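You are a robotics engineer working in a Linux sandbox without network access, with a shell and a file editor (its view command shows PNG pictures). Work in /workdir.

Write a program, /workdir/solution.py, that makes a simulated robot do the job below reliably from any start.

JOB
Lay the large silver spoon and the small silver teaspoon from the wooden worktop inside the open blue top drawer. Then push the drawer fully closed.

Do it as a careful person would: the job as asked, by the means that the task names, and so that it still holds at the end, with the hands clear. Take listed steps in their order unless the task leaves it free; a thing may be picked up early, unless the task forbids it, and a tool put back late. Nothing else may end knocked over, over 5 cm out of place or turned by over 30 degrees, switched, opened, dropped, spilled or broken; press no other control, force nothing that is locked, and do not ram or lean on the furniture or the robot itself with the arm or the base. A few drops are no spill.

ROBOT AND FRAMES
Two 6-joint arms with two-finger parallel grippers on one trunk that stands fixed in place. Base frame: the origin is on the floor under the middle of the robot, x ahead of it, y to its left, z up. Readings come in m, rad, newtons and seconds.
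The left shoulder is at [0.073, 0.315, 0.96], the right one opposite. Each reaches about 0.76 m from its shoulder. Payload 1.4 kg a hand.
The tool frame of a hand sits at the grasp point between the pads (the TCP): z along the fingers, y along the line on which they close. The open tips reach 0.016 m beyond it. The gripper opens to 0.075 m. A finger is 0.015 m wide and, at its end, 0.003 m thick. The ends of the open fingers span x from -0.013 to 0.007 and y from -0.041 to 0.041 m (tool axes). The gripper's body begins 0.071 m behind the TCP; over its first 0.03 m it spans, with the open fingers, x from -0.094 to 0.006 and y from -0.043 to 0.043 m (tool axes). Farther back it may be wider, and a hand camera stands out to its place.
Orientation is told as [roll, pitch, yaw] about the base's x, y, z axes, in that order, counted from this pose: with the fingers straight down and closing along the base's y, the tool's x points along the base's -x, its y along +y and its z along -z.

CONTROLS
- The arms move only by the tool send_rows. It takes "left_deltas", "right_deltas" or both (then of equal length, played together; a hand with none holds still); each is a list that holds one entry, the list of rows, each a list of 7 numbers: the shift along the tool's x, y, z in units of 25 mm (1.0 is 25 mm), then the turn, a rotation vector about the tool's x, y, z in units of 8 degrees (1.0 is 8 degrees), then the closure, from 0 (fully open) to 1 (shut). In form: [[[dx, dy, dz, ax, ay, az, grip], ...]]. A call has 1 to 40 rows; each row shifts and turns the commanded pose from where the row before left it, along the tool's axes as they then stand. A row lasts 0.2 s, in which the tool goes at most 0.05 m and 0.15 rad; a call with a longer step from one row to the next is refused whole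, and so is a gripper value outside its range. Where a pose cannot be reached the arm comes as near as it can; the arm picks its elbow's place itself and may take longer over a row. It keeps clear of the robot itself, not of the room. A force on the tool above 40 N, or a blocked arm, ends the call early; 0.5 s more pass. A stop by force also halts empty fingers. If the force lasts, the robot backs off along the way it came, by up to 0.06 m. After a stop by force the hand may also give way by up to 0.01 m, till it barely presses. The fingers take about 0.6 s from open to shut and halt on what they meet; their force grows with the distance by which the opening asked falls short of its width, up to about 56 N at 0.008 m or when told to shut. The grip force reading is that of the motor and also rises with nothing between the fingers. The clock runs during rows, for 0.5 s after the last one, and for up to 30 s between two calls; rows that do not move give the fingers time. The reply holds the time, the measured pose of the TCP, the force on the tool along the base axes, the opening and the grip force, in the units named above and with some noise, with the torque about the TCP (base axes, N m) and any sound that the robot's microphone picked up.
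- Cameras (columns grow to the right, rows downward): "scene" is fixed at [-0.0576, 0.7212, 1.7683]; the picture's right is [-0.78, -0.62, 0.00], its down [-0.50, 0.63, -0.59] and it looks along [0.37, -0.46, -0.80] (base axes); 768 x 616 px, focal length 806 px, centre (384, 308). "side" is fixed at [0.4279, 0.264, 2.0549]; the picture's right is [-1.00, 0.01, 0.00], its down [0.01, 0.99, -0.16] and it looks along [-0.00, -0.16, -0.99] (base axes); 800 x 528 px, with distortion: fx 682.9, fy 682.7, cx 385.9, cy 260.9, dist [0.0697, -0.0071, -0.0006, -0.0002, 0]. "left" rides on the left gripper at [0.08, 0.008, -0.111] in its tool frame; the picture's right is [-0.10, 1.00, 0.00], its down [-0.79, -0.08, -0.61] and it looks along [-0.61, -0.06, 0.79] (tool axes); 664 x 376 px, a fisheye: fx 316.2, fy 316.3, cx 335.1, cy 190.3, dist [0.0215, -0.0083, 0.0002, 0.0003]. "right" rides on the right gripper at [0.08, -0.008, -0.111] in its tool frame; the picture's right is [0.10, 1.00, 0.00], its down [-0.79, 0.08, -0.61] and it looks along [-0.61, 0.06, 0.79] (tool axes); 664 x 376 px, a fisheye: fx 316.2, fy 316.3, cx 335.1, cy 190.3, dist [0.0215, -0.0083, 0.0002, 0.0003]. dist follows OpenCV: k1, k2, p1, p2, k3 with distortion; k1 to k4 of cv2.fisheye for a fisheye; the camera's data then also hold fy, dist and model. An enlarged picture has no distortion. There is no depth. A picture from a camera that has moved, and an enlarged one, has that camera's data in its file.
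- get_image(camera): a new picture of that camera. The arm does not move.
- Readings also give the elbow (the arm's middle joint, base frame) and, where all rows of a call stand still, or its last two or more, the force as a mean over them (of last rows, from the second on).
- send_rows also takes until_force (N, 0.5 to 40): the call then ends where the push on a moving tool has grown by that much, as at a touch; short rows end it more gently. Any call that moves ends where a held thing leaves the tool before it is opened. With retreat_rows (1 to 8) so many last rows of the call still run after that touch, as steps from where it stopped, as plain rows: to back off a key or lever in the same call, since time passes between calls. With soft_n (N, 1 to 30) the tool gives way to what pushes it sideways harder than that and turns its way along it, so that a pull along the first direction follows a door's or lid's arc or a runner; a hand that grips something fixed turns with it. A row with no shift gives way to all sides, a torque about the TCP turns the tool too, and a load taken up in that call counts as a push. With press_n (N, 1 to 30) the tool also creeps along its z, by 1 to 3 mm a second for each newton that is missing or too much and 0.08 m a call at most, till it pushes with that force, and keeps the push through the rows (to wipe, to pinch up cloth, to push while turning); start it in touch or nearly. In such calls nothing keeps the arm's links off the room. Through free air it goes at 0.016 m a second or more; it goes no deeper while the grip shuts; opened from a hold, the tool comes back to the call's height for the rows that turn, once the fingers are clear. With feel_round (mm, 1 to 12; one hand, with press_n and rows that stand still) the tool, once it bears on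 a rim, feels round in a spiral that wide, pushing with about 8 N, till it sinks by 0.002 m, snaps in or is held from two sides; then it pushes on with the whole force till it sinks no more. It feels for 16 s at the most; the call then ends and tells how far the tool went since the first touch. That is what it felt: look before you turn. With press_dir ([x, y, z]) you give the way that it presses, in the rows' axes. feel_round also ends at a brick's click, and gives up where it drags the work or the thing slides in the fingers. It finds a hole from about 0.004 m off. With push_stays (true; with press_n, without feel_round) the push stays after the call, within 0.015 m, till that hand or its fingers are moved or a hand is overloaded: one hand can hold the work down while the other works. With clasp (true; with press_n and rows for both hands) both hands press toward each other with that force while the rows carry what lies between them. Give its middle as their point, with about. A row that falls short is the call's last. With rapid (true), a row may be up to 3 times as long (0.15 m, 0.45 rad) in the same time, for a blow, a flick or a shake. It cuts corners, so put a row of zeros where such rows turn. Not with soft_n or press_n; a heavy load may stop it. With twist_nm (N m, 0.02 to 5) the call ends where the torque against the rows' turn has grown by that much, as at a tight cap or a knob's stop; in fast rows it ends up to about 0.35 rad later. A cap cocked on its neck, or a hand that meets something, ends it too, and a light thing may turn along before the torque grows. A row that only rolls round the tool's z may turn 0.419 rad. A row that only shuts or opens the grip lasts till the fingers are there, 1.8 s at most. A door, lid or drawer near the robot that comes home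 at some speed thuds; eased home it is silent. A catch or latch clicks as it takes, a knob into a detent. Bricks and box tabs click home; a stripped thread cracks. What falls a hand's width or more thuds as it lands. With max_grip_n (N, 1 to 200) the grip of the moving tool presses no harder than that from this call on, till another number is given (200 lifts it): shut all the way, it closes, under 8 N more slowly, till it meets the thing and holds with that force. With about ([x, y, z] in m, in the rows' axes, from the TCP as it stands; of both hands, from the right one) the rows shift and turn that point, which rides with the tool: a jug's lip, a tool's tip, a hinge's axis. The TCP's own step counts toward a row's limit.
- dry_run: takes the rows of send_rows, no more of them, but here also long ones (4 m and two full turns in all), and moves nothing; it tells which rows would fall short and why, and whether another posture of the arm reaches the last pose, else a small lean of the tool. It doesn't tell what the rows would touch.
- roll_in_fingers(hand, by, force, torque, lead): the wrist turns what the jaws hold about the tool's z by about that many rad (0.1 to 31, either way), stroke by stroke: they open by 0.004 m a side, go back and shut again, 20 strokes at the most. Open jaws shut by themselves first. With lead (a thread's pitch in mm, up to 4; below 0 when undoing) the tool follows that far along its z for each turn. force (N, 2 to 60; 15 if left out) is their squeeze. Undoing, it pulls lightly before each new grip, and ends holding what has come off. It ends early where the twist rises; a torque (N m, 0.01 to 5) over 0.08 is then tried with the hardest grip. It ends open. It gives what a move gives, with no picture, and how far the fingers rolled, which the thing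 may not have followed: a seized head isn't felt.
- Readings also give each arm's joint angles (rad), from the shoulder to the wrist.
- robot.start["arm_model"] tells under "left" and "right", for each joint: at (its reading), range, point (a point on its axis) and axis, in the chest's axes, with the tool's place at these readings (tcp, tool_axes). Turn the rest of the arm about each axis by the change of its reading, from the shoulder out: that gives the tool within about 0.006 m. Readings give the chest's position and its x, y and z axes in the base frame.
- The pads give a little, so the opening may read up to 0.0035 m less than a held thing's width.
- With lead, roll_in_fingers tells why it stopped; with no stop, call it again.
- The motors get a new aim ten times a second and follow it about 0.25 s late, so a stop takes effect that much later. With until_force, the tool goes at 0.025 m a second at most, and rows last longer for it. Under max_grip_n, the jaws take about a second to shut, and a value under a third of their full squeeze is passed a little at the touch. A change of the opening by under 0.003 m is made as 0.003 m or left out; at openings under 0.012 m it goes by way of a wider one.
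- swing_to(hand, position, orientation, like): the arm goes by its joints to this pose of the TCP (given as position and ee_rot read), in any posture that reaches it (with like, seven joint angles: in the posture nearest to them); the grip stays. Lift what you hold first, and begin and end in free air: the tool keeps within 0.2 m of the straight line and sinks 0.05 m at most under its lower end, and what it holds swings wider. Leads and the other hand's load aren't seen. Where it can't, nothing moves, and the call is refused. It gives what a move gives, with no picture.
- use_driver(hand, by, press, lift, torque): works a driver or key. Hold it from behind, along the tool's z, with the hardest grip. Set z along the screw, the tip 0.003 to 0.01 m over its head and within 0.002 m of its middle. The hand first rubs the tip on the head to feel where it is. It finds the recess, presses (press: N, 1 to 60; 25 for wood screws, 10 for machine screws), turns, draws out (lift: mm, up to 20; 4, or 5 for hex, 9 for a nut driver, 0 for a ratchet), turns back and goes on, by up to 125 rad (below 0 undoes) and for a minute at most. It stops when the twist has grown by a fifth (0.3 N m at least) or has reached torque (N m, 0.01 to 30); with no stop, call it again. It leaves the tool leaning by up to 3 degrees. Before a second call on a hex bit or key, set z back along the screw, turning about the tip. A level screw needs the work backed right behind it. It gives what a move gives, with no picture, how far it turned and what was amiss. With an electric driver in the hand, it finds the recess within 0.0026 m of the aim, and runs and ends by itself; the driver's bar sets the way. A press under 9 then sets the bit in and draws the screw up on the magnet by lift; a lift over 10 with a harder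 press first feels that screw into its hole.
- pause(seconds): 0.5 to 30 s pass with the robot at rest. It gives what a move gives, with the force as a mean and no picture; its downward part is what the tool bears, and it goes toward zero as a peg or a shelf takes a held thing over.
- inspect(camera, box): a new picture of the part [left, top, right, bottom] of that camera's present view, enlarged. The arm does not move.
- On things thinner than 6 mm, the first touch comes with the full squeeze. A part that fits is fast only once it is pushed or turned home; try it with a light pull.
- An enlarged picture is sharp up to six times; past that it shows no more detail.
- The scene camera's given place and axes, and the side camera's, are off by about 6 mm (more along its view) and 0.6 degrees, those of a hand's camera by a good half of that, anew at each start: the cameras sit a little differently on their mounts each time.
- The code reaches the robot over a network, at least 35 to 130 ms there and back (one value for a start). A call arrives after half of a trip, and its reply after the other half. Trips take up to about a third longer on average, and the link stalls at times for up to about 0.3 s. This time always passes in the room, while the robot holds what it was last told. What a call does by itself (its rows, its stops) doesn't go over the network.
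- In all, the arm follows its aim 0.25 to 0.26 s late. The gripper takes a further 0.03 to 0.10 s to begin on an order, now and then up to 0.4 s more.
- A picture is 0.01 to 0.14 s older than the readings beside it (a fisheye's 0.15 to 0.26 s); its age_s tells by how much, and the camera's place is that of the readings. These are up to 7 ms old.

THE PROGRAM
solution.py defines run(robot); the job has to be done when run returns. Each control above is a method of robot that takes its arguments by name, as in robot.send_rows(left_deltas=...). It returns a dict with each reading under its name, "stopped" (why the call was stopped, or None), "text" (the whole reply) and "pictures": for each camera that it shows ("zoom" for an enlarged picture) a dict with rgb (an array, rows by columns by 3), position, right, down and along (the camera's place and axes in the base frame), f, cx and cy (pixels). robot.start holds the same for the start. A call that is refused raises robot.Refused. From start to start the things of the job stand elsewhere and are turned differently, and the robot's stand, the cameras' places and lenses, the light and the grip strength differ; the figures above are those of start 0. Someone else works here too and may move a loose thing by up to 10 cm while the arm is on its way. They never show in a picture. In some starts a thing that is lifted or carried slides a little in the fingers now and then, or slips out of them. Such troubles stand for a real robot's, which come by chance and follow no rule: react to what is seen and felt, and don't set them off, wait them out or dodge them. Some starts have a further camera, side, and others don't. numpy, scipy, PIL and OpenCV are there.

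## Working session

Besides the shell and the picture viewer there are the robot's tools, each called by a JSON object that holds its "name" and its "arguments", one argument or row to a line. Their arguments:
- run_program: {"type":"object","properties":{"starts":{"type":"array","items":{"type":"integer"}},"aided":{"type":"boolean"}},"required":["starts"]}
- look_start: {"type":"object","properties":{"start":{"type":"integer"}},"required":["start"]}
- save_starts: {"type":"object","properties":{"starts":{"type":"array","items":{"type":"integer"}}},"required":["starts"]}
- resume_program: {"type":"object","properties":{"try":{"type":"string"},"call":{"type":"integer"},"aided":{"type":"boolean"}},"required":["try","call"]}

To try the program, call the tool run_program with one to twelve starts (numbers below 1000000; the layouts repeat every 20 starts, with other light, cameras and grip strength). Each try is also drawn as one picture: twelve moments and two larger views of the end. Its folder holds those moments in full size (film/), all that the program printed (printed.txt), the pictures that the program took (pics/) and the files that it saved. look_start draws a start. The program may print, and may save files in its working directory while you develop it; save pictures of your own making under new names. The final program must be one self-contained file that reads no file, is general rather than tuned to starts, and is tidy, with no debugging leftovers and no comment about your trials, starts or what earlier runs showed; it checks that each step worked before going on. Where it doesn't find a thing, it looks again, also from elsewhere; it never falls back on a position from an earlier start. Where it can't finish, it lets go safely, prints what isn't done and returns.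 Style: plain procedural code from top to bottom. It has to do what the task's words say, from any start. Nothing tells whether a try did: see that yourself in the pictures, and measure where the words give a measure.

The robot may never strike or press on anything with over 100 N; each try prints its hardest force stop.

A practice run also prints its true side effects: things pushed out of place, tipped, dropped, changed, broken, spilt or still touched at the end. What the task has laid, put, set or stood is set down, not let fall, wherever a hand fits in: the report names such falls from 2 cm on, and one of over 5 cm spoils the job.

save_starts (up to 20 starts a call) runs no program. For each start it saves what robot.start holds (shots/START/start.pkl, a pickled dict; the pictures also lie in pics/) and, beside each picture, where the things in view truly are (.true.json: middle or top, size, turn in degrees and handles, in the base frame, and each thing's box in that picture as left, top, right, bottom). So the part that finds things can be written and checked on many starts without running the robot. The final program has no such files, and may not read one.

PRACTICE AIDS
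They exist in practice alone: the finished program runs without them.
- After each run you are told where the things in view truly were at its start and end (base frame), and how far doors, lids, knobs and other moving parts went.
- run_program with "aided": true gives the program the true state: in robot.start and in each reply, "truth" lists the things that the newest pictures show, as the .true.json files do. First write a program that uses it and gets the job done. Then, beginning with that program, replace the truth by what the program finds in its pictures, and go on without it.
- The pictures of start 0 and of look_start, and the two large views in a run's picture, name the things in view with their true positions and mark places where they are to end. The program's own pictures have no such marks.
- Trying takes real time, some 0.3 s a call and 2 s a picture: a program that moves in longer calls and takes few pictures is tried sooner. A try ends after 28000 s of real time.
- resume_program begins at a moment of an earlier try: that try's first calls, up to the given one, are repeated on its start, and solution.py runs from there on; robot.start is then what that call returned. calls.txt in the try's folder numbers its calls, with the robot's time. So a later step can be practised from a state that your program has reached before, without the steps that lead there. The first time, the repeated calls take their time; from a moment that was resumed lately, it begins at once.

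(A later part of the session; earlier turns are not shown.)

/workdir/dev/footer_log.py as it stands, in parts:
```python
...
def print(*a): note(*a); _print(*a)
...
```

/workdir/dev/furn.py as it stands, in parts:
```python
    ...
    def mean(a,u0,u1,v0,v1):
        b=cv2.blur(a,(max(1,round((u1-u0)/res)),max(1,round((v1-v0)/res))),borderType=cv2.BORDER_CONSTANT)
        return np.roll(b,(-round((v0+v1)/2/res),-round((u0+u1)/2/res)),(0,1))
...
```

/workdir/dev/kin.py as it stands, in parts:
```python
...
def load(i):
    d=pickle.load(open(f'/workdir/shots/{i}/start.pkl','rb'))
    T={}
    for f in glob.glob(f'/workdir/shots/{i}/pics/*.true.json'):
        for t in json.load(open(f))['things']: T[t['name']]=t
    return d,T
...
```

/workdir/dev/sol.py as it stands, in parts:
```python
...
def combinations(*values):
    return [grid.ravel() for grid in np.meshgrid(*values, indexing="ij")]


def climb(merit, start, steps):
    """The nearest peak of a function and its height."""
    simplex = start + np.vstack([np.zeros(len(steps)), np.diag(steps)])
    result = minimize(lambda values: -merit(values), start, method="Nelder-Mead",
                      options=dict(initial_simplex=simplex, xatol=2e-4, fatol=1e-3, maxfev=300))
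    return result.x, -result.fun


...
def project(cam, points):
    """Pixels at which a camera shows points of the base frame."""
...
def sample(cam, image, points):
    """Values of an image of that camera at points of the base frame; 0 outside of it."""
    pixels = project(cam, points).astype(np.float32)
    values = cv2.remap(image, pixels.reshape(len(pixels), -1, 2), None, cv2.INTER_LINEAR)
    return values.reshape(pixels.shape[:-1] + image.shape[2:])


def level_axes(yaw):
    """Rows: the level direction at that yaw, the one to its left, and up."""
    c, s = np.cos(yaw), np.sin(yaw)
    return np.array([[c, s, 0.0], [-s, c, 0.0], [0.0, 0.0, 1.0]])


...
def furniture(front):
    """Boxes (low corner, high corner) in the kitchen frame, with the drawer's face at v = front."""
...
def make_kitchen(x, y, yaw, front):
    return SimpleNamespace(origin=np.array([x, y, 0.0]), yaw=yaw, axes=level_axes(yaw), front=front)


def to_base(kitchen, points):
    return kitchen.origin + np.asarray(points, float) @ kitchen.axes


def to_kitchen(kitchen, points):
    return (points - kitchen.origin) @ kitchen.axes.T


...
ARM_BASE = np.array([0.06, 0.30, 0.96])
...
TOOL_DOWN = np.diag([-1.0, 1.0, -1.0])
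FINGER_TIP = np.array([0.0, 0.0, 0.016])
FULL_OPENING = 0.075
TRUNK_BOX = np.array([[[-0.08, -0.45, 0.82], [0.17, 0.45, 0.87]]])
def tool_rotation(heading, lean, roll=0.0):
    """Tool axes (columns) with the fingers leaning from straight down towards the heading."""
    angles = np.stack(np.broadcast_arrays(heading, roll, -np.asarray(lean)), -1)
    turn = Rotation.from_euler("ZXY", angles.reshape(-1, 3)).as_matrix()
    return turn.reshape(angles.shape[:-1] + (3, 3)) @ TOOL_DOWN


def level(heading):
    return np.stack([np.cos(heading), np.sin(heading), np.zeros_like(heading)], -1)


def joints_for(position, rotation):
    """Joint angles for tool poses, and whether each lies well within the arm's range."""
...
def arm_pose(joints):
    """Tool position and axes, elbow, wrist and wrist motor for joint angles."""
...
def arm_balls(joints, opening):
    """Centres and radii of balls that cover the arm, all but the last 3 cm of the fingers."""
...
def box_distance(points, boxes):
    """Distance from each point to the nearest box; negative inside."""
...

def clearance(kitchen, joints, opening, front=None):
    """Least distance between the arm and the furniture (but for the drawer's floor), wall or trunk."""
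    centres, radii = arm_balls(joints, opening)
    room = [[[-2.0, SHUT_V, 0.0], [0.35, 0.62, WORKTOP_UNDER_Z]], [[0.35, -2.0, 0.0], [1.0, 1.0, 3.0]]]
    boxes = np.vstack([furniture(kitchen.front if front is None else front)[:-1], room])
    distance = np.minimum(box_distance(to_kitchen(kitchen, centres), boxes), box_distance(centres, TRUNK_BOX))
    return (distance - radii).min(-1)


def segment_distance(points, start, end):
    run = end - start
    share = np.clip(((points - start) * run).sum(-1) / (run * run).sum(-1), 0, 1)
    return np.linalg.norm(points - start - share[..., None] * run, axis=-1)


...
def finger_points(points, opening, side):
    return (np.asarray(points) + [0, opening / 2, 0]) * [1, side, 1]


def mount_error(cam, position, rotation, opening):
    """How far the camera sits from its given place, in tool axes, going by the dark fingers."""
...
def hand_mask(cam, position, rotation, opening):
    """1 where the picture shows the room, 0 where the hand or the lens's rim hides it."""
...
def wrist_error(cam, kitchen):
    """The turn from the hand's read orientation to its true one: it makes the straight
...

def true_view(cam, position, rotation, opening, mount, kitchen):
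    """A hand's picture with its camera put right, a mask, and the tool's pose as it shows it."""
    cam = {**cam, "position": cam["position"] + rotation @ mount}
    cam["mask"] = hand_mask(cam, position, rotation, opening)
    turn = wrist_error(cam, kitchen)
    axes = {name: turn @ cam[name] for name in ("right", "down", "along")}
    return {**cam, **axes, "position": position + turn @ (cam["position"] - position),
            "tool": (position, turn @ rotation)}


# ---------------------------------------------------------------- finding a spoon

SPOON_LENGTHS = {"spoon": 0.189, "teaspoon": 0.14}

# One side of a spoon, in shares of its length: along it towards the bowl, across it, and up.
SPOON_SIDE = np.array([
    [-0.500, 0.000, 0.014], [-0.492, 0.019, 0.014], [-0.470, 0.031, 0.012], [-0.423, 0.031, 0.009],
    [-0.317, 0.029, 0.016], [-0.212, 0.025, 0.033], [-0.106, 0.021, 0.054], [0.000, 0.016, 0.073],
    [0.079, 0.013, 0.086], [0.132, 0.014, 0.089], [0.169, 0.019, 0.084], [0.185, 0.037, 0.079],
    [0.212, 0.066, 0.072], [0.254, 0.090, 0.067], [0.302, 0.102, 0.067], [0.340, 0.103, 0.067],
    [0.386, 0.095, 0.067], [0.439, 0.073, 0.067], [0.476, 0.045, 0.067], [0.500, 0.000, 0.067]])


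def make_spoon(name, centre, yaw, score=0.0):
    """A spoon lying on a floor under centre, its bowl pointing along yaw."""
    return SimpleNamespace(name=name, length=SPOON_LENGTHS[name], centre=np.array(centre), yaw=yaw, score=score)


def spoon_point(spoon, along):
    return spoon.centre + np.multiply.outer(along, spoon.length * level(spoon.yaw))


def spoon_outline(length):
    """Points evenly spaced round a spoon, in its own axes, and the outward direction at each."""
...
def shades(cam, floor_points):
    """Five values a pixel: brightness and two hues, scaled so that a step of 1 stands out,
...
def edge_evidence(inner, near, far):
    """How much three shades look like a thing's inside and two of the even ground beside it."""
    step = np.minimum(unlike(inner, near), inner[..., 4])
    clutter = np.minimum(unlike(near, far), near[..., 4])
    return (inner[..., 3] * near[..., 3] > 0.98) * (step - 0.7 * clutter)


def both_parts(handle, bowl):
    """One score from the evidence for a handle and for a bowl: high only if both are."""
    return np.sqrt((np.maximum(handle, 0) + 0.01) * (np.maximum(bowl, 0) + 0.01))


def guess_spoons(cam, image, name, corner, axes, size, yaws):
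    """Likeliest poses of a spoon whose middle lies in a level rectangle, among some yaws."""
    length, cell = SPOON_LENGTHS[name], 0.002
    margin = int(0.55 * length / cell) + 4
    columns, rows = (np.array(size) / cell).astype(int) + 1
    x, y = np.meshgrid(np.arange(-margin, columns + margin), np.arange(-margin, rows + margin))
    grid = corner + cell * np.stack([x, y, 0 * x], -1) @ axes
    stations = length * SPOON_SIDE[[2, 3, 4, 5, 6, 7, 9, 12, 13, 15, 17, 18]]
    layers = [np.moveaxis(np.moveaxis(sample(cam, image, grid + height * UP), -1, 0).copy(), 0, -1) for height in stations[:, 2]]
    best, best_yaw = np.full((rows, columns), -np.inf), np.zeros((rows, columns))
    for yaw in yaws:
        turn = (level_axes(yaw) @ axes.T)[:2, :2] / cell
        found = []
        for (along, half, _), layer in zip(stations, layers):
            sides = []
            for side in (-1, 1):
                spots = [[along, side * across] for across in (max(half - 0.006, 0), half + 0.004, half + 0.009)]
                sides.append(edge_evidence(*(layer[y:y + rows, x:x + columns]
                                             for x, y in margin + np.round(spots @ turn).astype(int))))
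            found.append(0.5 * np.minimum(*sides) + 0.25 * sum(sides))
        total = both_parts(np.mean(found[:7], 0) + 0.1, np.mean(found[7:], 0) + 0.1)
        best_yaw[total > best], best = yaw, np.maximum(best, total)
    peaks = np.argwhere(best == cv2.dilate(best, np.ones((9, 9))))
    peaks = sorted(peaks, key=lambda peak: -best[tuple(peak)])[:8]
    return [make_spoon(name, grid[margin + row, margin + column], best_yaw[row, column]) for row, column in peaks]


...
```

```bash
cd /workdir/dev; cat > parts/00_head.py <<'E'
"""Lay the spoon and the teaspoon from the worktop in the open drawer, then push it shut.

The left arm does the work. A fixed camera finds the drawer, the hand's camera finds the
spoons and guides each grasp, and every height is taken by touch. A spoon that lies too far
away to be gripped is first drawn nearer with the fingertips.

The "kitchen frame" has its origin under the worktop's front edge at the drawer's middle:
u runs to the right along the edge, v into the worktop, z up from the floor. Lengths are in m.
"""
from types import SimpleNamespace

import cv2
import numpy as np
from scipy.optimize import minimize
from scipy.spatial.transform import Rotation

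UP = np.array([0.0, 0.0, 1.0])

WORKTOP_Z, WORKTOP_UNDER_Z = 0.91, 0.87
DRAWER_FLOOR_Z, DRAWER_WALL_Z = 0.76, 0.842
FRONT_FOOT_Z, FRONT_TOP_Z = 0.725, 0.867
FRONT_HALF, INSIDE_HALF = 0.298, 0.2615
SHUT_V = 0.038      # the drawer's face lies this far under the worktop when it is shut

# Boxes (low corner, high corner, kitchen frame) that the arm keeps out of: the cabinets,
# the side wall, and the parts of the worktop on which other things stand.
KEEP_OUT = np.array([
    [[-2.0, SHUT_V, 0.0], [0.35, 0.62, WORKTOP_UNDER_Z]],
    [[0.35, -2.0, 0.0], [1.0, 1.0, 3.0]],
    [[-0.39, 0.265, WORKTOP_Z], [0.35, 0.62, 1.11]],
    [[0.09, 0.06, WORKTOP_Z], [0.35, 0.62, 1.18]],
    [[-0.15, 0.185, WORKTOP_Z], [-0.04, 0.3, 0.932]],
])
E
python3 - <<'E'
s=open('parts/30_arm.py').read()
a=s.index('def clearance'); b=s.index('def segment_distance')
s=s[:a]+'''def clearance(kitchen, joints, opening):
    """Least distance between the arm and the room (but for the drawer's floor) or the trunk."""
    centres, radii = arm_balls(joints, opening)
    boxes = np.vstack([furniture(kitchen.front)[:-1], KEEP_OUT])
    distance = np.minimum(box_distance(to_kitchen(kitchen, centres), boxes), box_distance(centres, TRUNK_BOX))
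    return (distance - radii).min(-1)


def azimuth_of(point):
    """The direction in which a point lies from the arm's base."""
    return np.arctan2(point[1] - ARM_BASE[1], point[0] - ARM_BASE[0])


# ---------------------------------------------------------------- moving

def tool_pose(reading):
    rotation = Rotation.from_euler("xyz", reading["left_ee_rot"]).as_matrix() @ TOOL_DOWN
    return np.array(reading["left_position"]), rotation


def make_arm(robot):
    """The left arm: its newest reading, the pose and closure that it was last told, the turn
    from the told to the true tool, and the estimates of its camera's place on the mount."""
    position, rotation = tool_pose(robot.start)
    return SimpleNamespace(robot=robot, reading=robot.start, position=position, rotation=rotation,
                           grip=0.0, twist=np.eye(3), mounts=[])


def read_position(arm):
    return tool_pose(arm.reading)[0]


def within_reach(arm, position, rotation):
    """Whether the true tool can be brought to these poses."""
    return joints_for(position, arm.twist.T @ rotation)[1]


def send(arm, rows):
    """Play rows. If the robot ends them early, go on from where it stands and return False."""
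    for first in range(0, len(rows), 40):
        arm.reading = arm.robot.send_rows(left_deltas=[rows[first:first + 40]])
        if arm.reading["stopped"]:
            arm.position, arm.rotation = tool_pose(arm.reading)
            return False
    return True


def follow(arm, poses, speed=0.15, rest=0):
    """Go through tool poses in straight lines, then stand for some rows."""
    rows = []
    for position, rotation in poses:
        offset, turn = position - arm.position, Rotation.from_matrix(arm.rotation.T @ rotation).as_rotvec()
        count = max(1, int(np.ceil(max(np.linalg.norm(offset) / (0.2 * speed), np.linalg.norm(turn) / 0.12))))
        for index in range(count):
            axes = arm.rotation @ Rotation.from_rotvec(turn * index / count).as_matrix()
            step = np.concatenate([offset @ axes / 0.025, np.degrees(turn) / 8]) / count
            rows.append([*step.tolist(), arm.grip])
        arm.position, arm.rotation = np.array(position), rotation
    return send(arm, rows + [[0.0] * 6 + [arm.grip]] * rest)


def shift(arm, offset, speed=0.1, rest=0):
    return follow(arm, [(arm.position + offset, arm.rotation)], speed, rest)


def settle_at(arm, position, rotation):
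    """Bring the true tool to a pose, making up for the wrist's error and the joints' give."""
    arrived = follow(arm, [(position, arm.twist.T @ rotation)], speed=0.1, rest=1)
    for _ in range(3):
        miss = position - read_position(arm)
        if not arrived or (np.linalg.norm(miss[:2]) < 0.0012 and abs(miss[2]) < 0.005):
            break
        arrived = shift(arm, np.clip(miss, -0.01, 0.01) * [1, 1, abs(miss[2]) > 0.005], rest=1)
    return arrived


def set_opening(arm, opening):
    grip = float(np.clip(1 - opening / FULL_OPENING, 0, 1))
    if grip != arm.grip:
        arm.grip = grip
        follow(arm, [], rest=4)


def holding(arm):
    return arm.grip == 1 and arm.reading["left_opening"] > 0.0008


def joint_line(start, end):
    count = max(2, int(np.ceil(np.abs(end - start).max() / 0.07)) + 1)
    return np.linspace(start, end, count)[1:]


def folded(azimuth):
    """Joint angles with the hand drawn in high above the trunk."""
    return np.array([-azimuth, -0.35, 1.75, 1.25, np.pi / 2, 0.0])


def travel(arm, kitchen, goal):
    """Go to joint angles through free air, folding the arm on the way if need be."""
    start = joints_for(arm.position, arm.rotation)[0]
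    routes = [[start, goal], [start, folded(-start[0]), goal], [start, folded(-goal[0]), goal],
              [start, folded(-start[0]), folded(-goal[0]), goal]]
    paths = [np.vstack([joint_line(a, b) for a, b in zip(route, route[1:])]) for route in routes]

    def room(path):
        position, rotation = arm_pose(path)[:2]
        tips = box_distance(to_kitchen(kitchen, position + rotation @ FINGER_TIP), furniture(kitchen.front))
        return round(min(clearance(kitchen, path, FULL_OPENING).min(), tips.min() - 0.01, 0.04), 2)

    return follow(arm, zip(*arm_pose(max(paths, key=room))[:2]), speed=0.22, rest=1)


def lower_to_touch(arm, deepest):
    """Lower the tool until it stays behind its command; False if nothing bears it down to z = deepest."""
    while True:
        before = read_position(arm)[2]
        if not shift(arm, -0.01 * UP, speed=0.025):
            return False
        height = read_position(arm)[2]
        if height - arm.position[2] > 0.008 and before - height < 0.004:
            return True
        if min(height, arm.position[2] + 0.02) < deepest:
            return False


def ease_off(arm):
    """Take the push off a tool that rests on something, without lifting it."""
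    return shift(arm, (read_position(arm)[2] - arm.position[2] - 0.003) * UP, speed=0.03, rest=1)
'''
open('parts/30_arm.py','w').write(s)

s=open('parts/35_handcam.py').read()
a=s.index('def true_view')
s=s[:a]+'''def true_view(cam, position, rotation, opening, mount, kitchen):
    """A hand's picture with its camera put right, a mask, and the tool's pose as it shows it."""
    cam = {**cam, "position": cam["position"] + rotation @ mount}
    cam["mask"] = hand_mask(cam, position, rotation, opening)
    turn = wrist_error(cam, kitchen)
    axes = {name: turn @ cam[name] for name in ("right", "down", "along")}
    return {**cam, **axes, "position": position + turn @ (cam["position"] - position),
            "tool": (position, turn @ rotation)}


def take_picture(robot, camera):
    return robot.get_image(camera=camera)["pictures"][camera]


def look(arm, kitchen):
    """Take a picture from the hand, and learn from it how the true tool is turned."""
    cam = take_picture(arm.robot, "left")
    hand = (*tool_pose(arm.reading), arm.reading["left_opening"])
    if arm.grip < 1:
        arm.mounts.append(mount_error(cam, *hand))
    view = true_view(cam, *hand, np.median(arm.mounts, 0), kitchen)
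    arm.twist = view["tool"][1] @ arm.rotation.T
    return view
'''
open('parts/35_handcam.py','w').write(s)

s=open('parts/40_spoon.py').read()
s=s.replace('''def make_spoon(name, centre, yaw, score=0.0):
    """A spoon lying on a floor under centre, its bowl pointing along yaw."""
    return SimpleNamespace(name=name, length=SPOON_LENGTHS[name], centre=np.array(centre), yaw=yaw, score=score)


def spoon_point(spoon, along):
    return spoon.centre + np.multiply.outer(along, spoon.length * level(spoon.yaw))
''','''def make_spoon(name, centre, yaw):
    """A spoon that lies with its middle over a point of the floor, its bowl pointing along yaw."""
    return SimpleNamespace(name=name, length=SPOON_LENGTHS[name], centre=np.array(centre), yaw=yaw)


def spoon_point(spoon, along):
    """The floor under a spoon at shares of its length from the middle."""
    return spoon.centre + np.multiply.outer(along, spoon.length * level(spoon.yaw))


def spoon_distance(points, spoon):
    """How far points lie beside a spoon's outline, seen from above."""
    along, across, _ = np.moveaxis((points - spoon.centre) @ level_axes(spoon.yaw).T / spoon.length, -1, 0)
    beside = np.maximum(np.abs(across) - np.interp(along, *SPOON_SIDE.T[:2]), 0)
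    return spoon.length * np.hypot(np.maximum(np.abs(along) - 0.5, 0), beside)
''')
a=s.index('def guess_spoons')
s=s[:a]+'''def guess_spoons(cam, image, name, kitchen, area):
    """Likeliest poses of a spoon whose middle lies in a level area (two corners, kitchen frame)."""
    length, cell = SPOON_LENGTHS[name], 0.002
    margin = int(0.55 * length / cell) + 4
    columns, rows = ((area[1] - area[0])[:2] / cell).astype(int) + 1
    x, y = np.meshgrid(np.arange(-margin, columns + margin), np.arange(-margin, rows + margin))
    grid = to_base(kitchen, area[0] + cell * np.stack([x, y, 0 * x], -1))
    stations = length * SPOON_SIDE[[2, 3, 4, 5, 6, 7, 9, 12, 13, 15, 17, 18]]
    layers = [np.asfortranarray(sample(cam, image, grid + height * UP)) for height in stations[:, 2]]
    best, best_yaw = np.zeros((rows, columns)), np.zeros((rows, columns))
    for yaw in np.radians(np.arange(0, 360, 4)):
        to_cells = level_axes(yaw - kitchen.yaw)[:2, :2] / cell
        found = []
        for (along, half, _), layer in zip(stations, layers):
            sides = []
            for side in (-1, 1):
                spots = [[along, side * across] for across in (max(half - 0.006, 0), half + 0.004, half + 0.009)]
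                sides.append(edge_evidence(*(layer[y:y + rows, x:x + columns]
                                             for x, y in margin + np.round(spots @ to_cells).astype(int))))
            found.append(0.5 * np.minimum(*sides) + 0.25 * sum(sides))
        total = both_parts(np.mean(found[:7], 0) + 0.1, np.mean(found[7:], 0) + 0.1)
        best_yaw[total > best], best = yaw, np.maximum(best, total)
    peaks = np.argwhere(best == cv2.dilate(best, np.ones((9, 9))))
    peaks = sorted(peaks, key=lambda peak: -best[tuple(peak)])[:8]
    return [make_spoon(name, grid[margin + row, margin + column], best_yaw[row, column]) for row, column in peaks]


def fit_spoon(cam, image, guess, leeway):
    """Lay a spoon's outline on the picture. Leeway tells by how much the guess may well be
    off: along the spoon, across it, in height and in yaw."""
    points, outward = spoon_outline(guess.length)
    axes = level_axes(guess.yaw)
    inward = np.abs(points[:, 1]) / np.maximum(np.abs(outward[:, 1]), 0.3) + 0.002 * np.abs(outward[:, 0])
    probes = points + 0.001 * np.array([0 * outward, outward, np.cross(UP, outward)])
    here, outside, ahead = project(cam, guess.centre + probes @ axes)
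    run = np.linalg.norm(ahead - here, axis=1)
    pixel = np.clip(0.001 * run / np.abs(np.linalg.det(np.stack([outside - here, ahead - here], 1))), 0.0005, 0.003)
    sight = axes @ (guess.centre - cam["position"])

    def offset(change):
        return [*change[:2], 0] + change[2] * sight / sight[2]

    def shades_at(change, gap):
        steps = np.array([-np.minimum(gap, inward), gap, gap + 0.002 + 2 * pixel])
        spots = (points + steps[..., None] * outward) @ level_axes(guess.yaw + change[3])
        return sample(cam, image, guess.centre + offset(change) @ axes + spots)

    def merit(change, gap):
        strain = (np.append(offset(change), change[3]) / leeway) ** 2
        return edge_evidence(*shades_at(change, gap)).mean() - 0.01 * (strain + 0.1 * strain ** 2).sum()

    wide, tight = 0.002 + 1.5 * pixel, 1.5 * pixel
    steps = np.arange(-2, 3)
    starts = np.transpose(combinations(0.006 * steps, 0.004 * steps, leeway[2] * steps[1:4], [0]))
    change = max(starts, key=lambda change: merit(change, wide))
    for gap in (wide, tight):
        change = climb(lambda change: merit(change, gap), change, [0.004, 0.002, leeway[2] / 2, 0.02])[0]
    inner, near, far = shades_at(change, 2.5 * pixel)
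    weight = np.minimum(run, 0.7) / 0.7 * (inner[:, 3] * near[:, 3] > 0.98)
    found = weight * edge_evidence(inner, near, far)
    part = np.digitize(points[:, 0] / guess.length, [-0.25, 0.17])
    spoon = make_spoon(guess.name, guess.centre + offset(change) @ axes, guess.yaw + change[3])
    spoon.end, spoon.stem, spoon.bowl = np.bincount(part, found) / (np.bincount(part, weight) + 3)
    spoon.score = both_parts((spoon.end + spoon.stem) / 2, spoon.bowl)
    return spoon


def find_spoons(cam, kitchen, area):
    """The spoons that a picture clearly shows in a level area, by their names."""
    floor = np.transpose(combinations(*np.linspace(*area, 30).T[:2], area[0, 2:]))
    image = shades(cam, to_base(kitchen, floor))
    fits = [fit_spoon(cam, image, guess, [0.05, 0.05, 0.008, 0.3])
            for name in SPOON_LENGTHS for guess in guess_spoons(cam, image, name, kitchen, area)]
    found = {}
    for spoon in sorted(fits, key=lambda spoon: -spoon.score):
        bowl = spoon_point(spoon, BOWL)
        taken = spoon.name in found or any(spoon_distance(bowl, other) < 0.005 for other in found.values())
        if spoon.score > 0.42 and not taken:
            found[spoon.name] = spoon
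    return found


def track_spoon(cam, spoon, height_leeway):
    """The spoon as a close picture shows it, or None if it no longer lies about there."""
    around = np.transpose(combinations(np.linspace(-0.05, 0.05, 15), np.linspace(-0.05, 0.05, 15), [0]))
    fit = fit_spoon(cam, shades(cam, spoon.centre + around), spoon, [0.006, 0.008, height_leeway, 0.05])
    return fit if np.median([fit.end, fit.stem, fit.bowl]) > 0.25 else None
'''
s=s.replace('''SPOON_LENGTHS = {"spoon": 0.189, "teaspoon": 0.14}
''','''SPOON_LENGTHS = {"spoon": 0.189, "teaspoon": 0.14}
BOWL = 0.33     # the bowl's deepest point, in shares of the length from the spoon's middle
''')
open('parts/40_spoon.py','w').write(s)
E
cat > parts/50_plan.py <<'E'


# ---------------------------------------------------------------- planning

GRIP_POINT = np.array([0.002, 0.0, 0.013])      # where a handle lies between the pads, in tool axes
HOVER = 0.03                                    # height of the last look before the fingers land
CARRY_Z = WORKTOP_Z + 0.045


def cheapest(cost, possible):
    return np.argmin(np.where(possible, cost, np.inf)) if possible.any() else None


def plan_view(kitchen, target, heading):
    """Joint angles from which the hand's camera has a spoon at target in full view, or None."""
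    turn, lean = combinations(np.radians(np.arange(-90, 91, 10)), np.radians(np.arange(2, 63, 4)))
    rotation = tool_rotation(heading + turn, lean)
    joints, possible = joints_for(target - rotation @ [-0.04, 0, 0.17], rotation)
    possible &= clearance(kitchen, joints, FULL_OPENING) > 0.025
    best = cheapest((turn / 0.3) ** 2 + ((lean - 0.2) / 0.3) ** 2, possible)
    return None if best is None else joints[best]


def resting_position(point, rotation):
    """The TCP's position with the grip point over a point of a floor and the fingertips on that floor."""
    position = point - rotation @ GRIP_POINT
    position[..., 2] = point[..., 2] - np.minimum(rotation @ [0.007, 0, 0.016], rotation @ [-0.013, 0, 0.016])[..., 2]
    return position


def grasp_pose(kitchen, spoon, along, turn, lean):
    """The tool's pose for a grip on the handle. By the worktop's edge the outer finger is
    kept a little higher, so that it can't catch on the edge as it closes."""
    point, heading = spoon_point(spoon, along), spoon.yaw + turn
    by_edge = to_kitchen(kitchen, point)[..., 1] < 0.025
    rotation = tool_rotation(heading, lean, -0.05 * by_edge * np.cos(heading - kitchen.yaw))
    return resting_position(point, rotation), rotation


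def plan_grasp(arm, kitchen, spoon, others):
    """The best way to take a spoon by the flat of its handle, or None if the arm has none."""
    along, flip, skew, lean = combinations([-0.37, -0.32, -0.27, -0.23], [0, np.pi],
                                           np.radians(np.arange(-12, 13, 3)), np.radians(np.arange(10, 47, 2)))
    opening = 0.14 * spoon.length
    position, rotation = grasp_pose(kitchen, spoon, along, flip + skew, lean)
    joints = joints_for(position, rotation)[0]
    possible = clearance(kitchen, joints, opening) > 0.008
    for offset in (0.006 * level(azimuth_of(spoon.centre)), 0.05 * UP):
        possible &= within_reach(arm, position + offset, rotation)
    cost = (((along + 0.28) / 0.045) ** 2 + (np.degrees(skew) / 6) ** 2 + ((np.degrees(lean) - 22) / 12) ** 2
            + ((joints[:, 4] - np.pi / 2) / 0.6) ** 2)
    for other in others:
        for side in (-1, 1):
            tip = position + rotation @ finger_points(FINGER_TIP, opening, side)
            cost += 20 * np.maximum(1 - spoon_distance(tip, other) / 0.015, 0)
    best = cheapest(cost, possible)
    if best is None:
        return None
    return SimpleNamespace(along=along[best], turn=flip[best] + skew[best], lean=lean[best],
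                           opening=opening, cost=cost[best])


def rake_pose(spoon, along, rotation):
    return spoon_point(spoon, along) + 0.002 * UP - rotation @ FINGER_TIP, rotation


def plan_pull(kitchen, spoon, along, others):
    """A way to draw a spoon nearer that keeps it off the edge, the clutter and the other spoon."""
    du, dv = combinations(np.arange(-0.16, 0.05, 0.02), np.arange(-0.14, 0.11, 0.02))
    pull = np.stack([du, dv, 0 * du], -1) @ kitchen.axes
    line = spoon_point(spoon, np.linspace(-0.5, 0.5, 7))
    end = line + pull[:, None]
    v = to_kitchen(kitchen, end)[..., 1]
    cost = (((np.linalg.norm(end[:, 2] - ARM_BASE, axis=1) - 0.45) / 0.05) ** 2 + (np.hypot(du, dv) / 0.08) ** 2
            + (np.maximum(0.05 - v.min(1), 0) / 0.006) ** 2 + (np.maximum(v.max(1) - 0.17, 0) / 0.015) ** 2)
    for other in others:
        swept = line + np.linspace(0.25, 1, 6)[:, None, None, None] * pull[:, None]
        cost += 40 * np.maximum(1 - spoon_distance(swept, other).min((0, 2)) / 0.035, 0) ** 2
    return pull[cheapest(cost, np.hypot(du, dv) > 0.05)]


def plan_rake(arm, kitchen, spoon, others):
    """The best way to press shut fingertips on a spoon and draw it nearer, or None.
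    With the hand rolled on its side the fingers can lean farther and so reach farther."""
    along, turn, lean, roll = combinations([BOWL, -0.38], np.radians(np.arange(-30, 31, 10)),
                                           np.radians(np.arange(20, 67, 2)), np.radians([-90, -75, 0, 75, 90]))
    rotation = (tool_rotation(azimuth_of(spoon.centre) + turn, lean)
                @ Rotation.from_rotvec(np.outer(roll, UP)).as_matrix())
    position = rake_pose(spoon, along, rotation)[0]
    pull = plan_pull(kitchen, spoon, along, others)
    possible = np.ones(len(along), bool)
    for offset in (0.005 * level(azimuth_of(spoon.centre)), 0.04 * UP, pull, pull + 0.05 * UP):
        possible &= within_reach(arm, position + offset, rotation)
    room = np.min([clearance(kitchen, joints_for(position + offset, rotation)[0], 0.0) for offset in (0, pull)], 0)
    camera_inward = rotation[:, :, 0] @ kitchen.axes[1]
    cost = (4 * (along < 0) + ((np.degrees(lean) - 30) / 13) ** 2 + (turn / 0.5) ** 2 + (roll / 1.2) ** 2
            + 0.5 * camera_inward + (np.maximum(0.022 - room, 0) / 0.004) ** 2)
    best = cheapest(cost, possible & (room > 0.002))
    if best is None:
        return None
    return SimpleNamespace(along=along[best], rotation=rotation[best], pull=pull, cost=cost[best])


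def plan_place(arm, kitchen, spoon, grasp, laid):
    """Where on the drawer's floor to lay a spoon held that way: the tool's pose and the spoon there."""
    u, v, turn = combinations(np.arange(-0.2, 0.11, 0.02), np.arange(kitchen.front + 0.08, -0.05, 0.01),
                              np.radians(np.arange(-90, 91, 10)))
    centre = to_base(kitchen, np.stack([u, v, np.full_like(u, DRAWER_FLOOR_Z)], -1))
    rotation = tool_rotation(kitchen.yaw + turn, grasp.lean)
    yaw = kitchen.yaw + turn - grasp.turn
    span = spoon.length * level(yaw)
    position = resting_position(centre + grasp.along * span, rotation)
    half = np.abs(span @ kitchen.axes.T) / 2
    room = np.min([INSIDE_HALF - np.abs(u) - half[:, 0] - 0.02, -v - half[:, 1] - 0.02,
                   v - half[:, 1] - kitchen.front - 0.045], 0)
    possible = np.ones(len(u), bool)
    for height in (0.0, 0.06, 0.13, CARRY_Z - DRAWER_FLOOR_Z):
        possible &= within_reach(arm, position + height * UP, rotation)
        room = np.minimum(room, clearance(kitchen, joints_for(position + height * UP, rotation)[0], grasp.opening))
    for other in laid:
        line = centre + np.linspace(-0.5, 0.5, 9)[:, None, None] * span
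        room = np.minimum(room, spoon_distance(line, other).min(0) - 0.01)
    best = cheapest(0.01 * np.abs(turn) + 0.02 * np.abs(u + 0.06) - 0.03 * v - np.minimum(room, 0.04),
                    possible & (room > 0.005))
    if best is None:
        return None
    return SimpleNamespace(position=position[best], rotation=rotation[best], room=room[best],
                           spoon=make_spoon(spoon.name, centre[best], yaw[best]))


def plan_push(kitchen):
    """Tool poses that keep the shut fingertips on the drawer's face from open to shut, or None.

    The hand starts steep, where the trunk is near, and flattens to pass under the worktop."""
    turn, lean, roll = combinations(np.radians(np.arange(-70, 71, 10)), np.radians(np.arange(20, 91, 10)),
                                    np.radians(np.arange(-90, 91, 22.5)))
    rotation = (tool_rotation(kitchen.yaw + np.pi / 2 + turn, lean)
                @ Rotation.from_rotvec(np.outer(roll, UP)).as_matrix())
    inward = kitchen.axes[1]
    askew = np.arccos(np.clip(rotation[:, :, 2] @ inward, -1, 1))
    fronts = np.linspace(kitchen.front, SHUT_V, max(3, int((SHUT_V - kitchen.front) / 0.04) + 1))
    plans = []
    for u in (-0.23, -0.19, -0.15, 0.15):
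        total, stages, links = 0.0, [], []
        for front in fronts:
            now = make_kitchen(*kitchen.origin[:2], kitchen.yaw, front)
            position = to_base(kitchen, [u, front, 0.785]) - rotation @ FINGER_TIP
            joints, possible = joints_for(position, rotation)
            room = clearance(now, joints, 0.0)
            if front == fronts[0]:
                for height in (0.0, 0.06, PUSH_DROP):
                    before, reached = joints_for(position - PUSH_RUN_UP * inward + height * UP, rotation)
                    possible &= reached
                    room = np.minimum(room, clearance(now, before, 0.0))
            if front == fronts[-1]:
                possible &= joints_for(position + 0.03 * inward, rotation)[1]
            kept = np.flatnonzero(possible & (room > 0.005))
            if not len(kept):
                break
            wanted, weight = (0.04, 3) if front > -0.03 else (0.025, 1)
            cost = ((np.maximum(wanted - room, 0) / 0.008) ** 2 + weight * (askew / 0.7) ** 2)[kept]
            if stages:
                steps = total + 6 * ((joints[kept, None] - stages[-1]) ** 2).sum(-1)
                links.append(steps.argmin(1))
                cost += steps.min(1)
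            total = cost
            stages.append(joints[kept])
        else:
            chosen = [total.argmin()]
            for link in links[::-1]:
                chosen.insert(0, link[chosen[0]])
            plans.append((total.min(), [arm_pose(stage[index])[:2] for stage, index in zip(stages, chosen)]))
    return min(plans, key=lambda plan: plan[0])[1] if plans else None
E
sed -i 's/^CARRY_Z = WORKTOP_Z + 0.045/CARRY_Z = WORKTOP_Z + 0.045                     # height at which a spoon is carried\nPUSH_RUN_UP, PUSH_DROP = 0.05, 0.12             # the hand comes down this far before the drawer, from this high/' parts/50_plan.py
cat parts/*.py > sol.py; cat > t_plan2.py <<'E'
from sol import *
import json,glob,time
np.set_printoptions(precision=2,suppress=True)
def layout(i):
    tr={}
    for f in glob.glob(f'/workdir/shots/{i}/pics/*.true.json'):
        j=json.load(open(f)); j=j if isinstance(j,list) else j.get('things',list(j.values())[0])
        for t in j: tr[t['name']]=t
    t=tr['top shake counter drawer']; v=-np.array(t['axis']); v/=np.linalg.norm(v); O=np.array(t['handles'][0])+(t['now']-0.006+0.005)*v
    return make_kitchen(O[0],O[1],np.arctan2(-v[0],v[1]),-0.284),{n:make_spoon(n,[*tr[n]['centre'][:2],WORKTOP_Z],np.radians(tr[n]['yaw'])) for n in SPOON_LENGTHS}
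if __name__=='__main__':
  arm=SimpleNamespace(twist=np.eye(3))
  for i in range(20):
    K,S=layout(i); line='%2d'%i; laid=[]
    for n,s in S.items():
        o=[x for x in S.values() if x is not s]; g=plan_grasp(arm,K,s,o); line+=' | %s r%.2f '%(n[:3],np.linalg.norm(s.centre-ARM_BASE))
        if plan_view(K,s.centre,azimuth_of(s.centre)) is None: line+='NOVIEW '
        if g is None:
            r=plan_rake(arm,K,s,o)
            if r is None: line+='NORAKE'; continue
            line+='rake a%.2f l%.0f c%.0f %s '%(r.along,np.degrees(np.arccos(-r.rotation[2,2])),r.cost,K.axes[:2]@r.pull); s=make_spoon(n,s.centre+r.pull,s.yaw); g=plan_grasp(arm,K,s,[])
            if g is None: line+='NOGRASP'; continue
        line+='a%.2f t%.0f l%.0f c%.0f '%(g.along,np.degrees(g.turn),np.degrees(g.lean),g.cost); p=plan_place(arm,K,s,g,laid)
        if p is None: line+='NOPLACE'; continue
        laid.append(p.spoon); line+='room%.0f'%(1000*p.room)
    P=plan_push(K); print(line,'| push',None if P is None else to_kitchen(K,P[0][0])[0].round(2))
E
time python3 t_plan2.py
```

```text
 0 | spo r0.53 a-0.27 t186 l44 c6 room49 | tea r0.50 a-0.27 t183 l30 c1 room38 | push -0.19
 1 | spo r0.54 a-0.27 t186 l46 c6 room49 | tea r0.52 a-0.27 t0 l20 c0 room40 | push -0.19
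 2 | spo r0.49 a-0.27 t180 l28 c0 room40 | tea r0.52 a-0.27 t180 l34 c1 room14 | push -0.19
 3 | spo r0.58 a-0.23 t183 l46 c6 room46 | tea r0.62 a-0.27 t3 l40 c3 room41 | push -0.19
 4 | spo r0.53 a-0.27 t12 l40 c8 room43 | tea r0.50 a-0.27 t183 l30 c1 room42 | push -0.19
 5 | spo r0.49 a-0.27 t183 l30 c1 room42 | tea r0.52 a-0.27 t180 l34 c1 room23 | push -0.19
 6 | spo r0.50 a-0.27 t180 l30 c1 room44 | tea r0.50 a-0.27 t0 l22 c0 room41 | push -0.15
 7 | spo r0.57 a-0.27 t189 l46 c7 room42 | tea r0.50 a-0.27 t183 l30 c1 room46 | push -0.19
 8 | spo r0.48 a-0.27 t180 l28 c1 room44 | tea r0.48 a-0.27 t0 l20 c0 room44 | push -0.15
 9 | spo r0.65 a-0.27 t3 l40 c3 room32 | tea r0.69 rake a0.33 l40 c1 [-0.16 -0.04] a-0.27 t180 l38 c2 room24 | push -0.2
10 | spo r0.61 a-0.37 t12 l46 c13 room42 | tea r0.47 a-0.27 t3 l28 c1 room44 | push -0.19
11 | spo r0.62 a-0.27 t3 l38 c2 NOPLACE | tea r0.61 rake a0.33 l32 c-0 [-0.14  0.04] a-0.27 t180 l30 c1 NOPLACE | push -0.2
12 | spo r0.71 rake a0.33 l40 c1 [-0.16 -0.02] a-0.27 t180 l42 c3 room44 | tea r0.57 a-0.27 t183 l42 c3 room25 | push -0.2
13 | spo r0.58 a-0.27 t3 l42 c4 room41 | tea r0.61 rake a0.33 l34 c-0 [-0.12 -0.02] a-0.27 t183 l42 c4 room45 | push -0.19
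14 | spo r0.38 a-0.27 t180 l20 c0 room44 | tea r0.43 a-0.27 t0 l20 c0 room40 | push 0.14
15 | spo r0.60 a-0.27 t3 l36 c2 room15 | tea r0.59 a-0.27 t189 l46 c7 room24 | push -0.2
16 | spo r0.59 rake a0.33 l30 c-0 [-0.14  0.04] a-0.27 t183 l36 c2 room47 | tea r0.42 a-0.27 t0 l20 c0 room27 | push -0.19
17 | spo r0.73 rake a-0.38 l48 c7 [-0.02  0.06] NOGRASP | tea r0.59 rake a0.33 l32 c-0 [-0.14  0.06] a-0.27 t177 l36 c2 room25 | push -0.2
18 | spo r0.52 a-0.27 t0 l20 c0 room44 | tea r0.50 a-0.27 t183 l30 c1 room42 | push -0.19
19 | spo r0.60 rake a0.33 l30 c-0 [-0.14  0.04] a-0.27 t183 l30 c1 room42 | tea r0.55 a-0.27 t183 l40 c3 room17 | push -0.19
real	0m48.671s
user	0m46.084s
sys	0m2.021s
```

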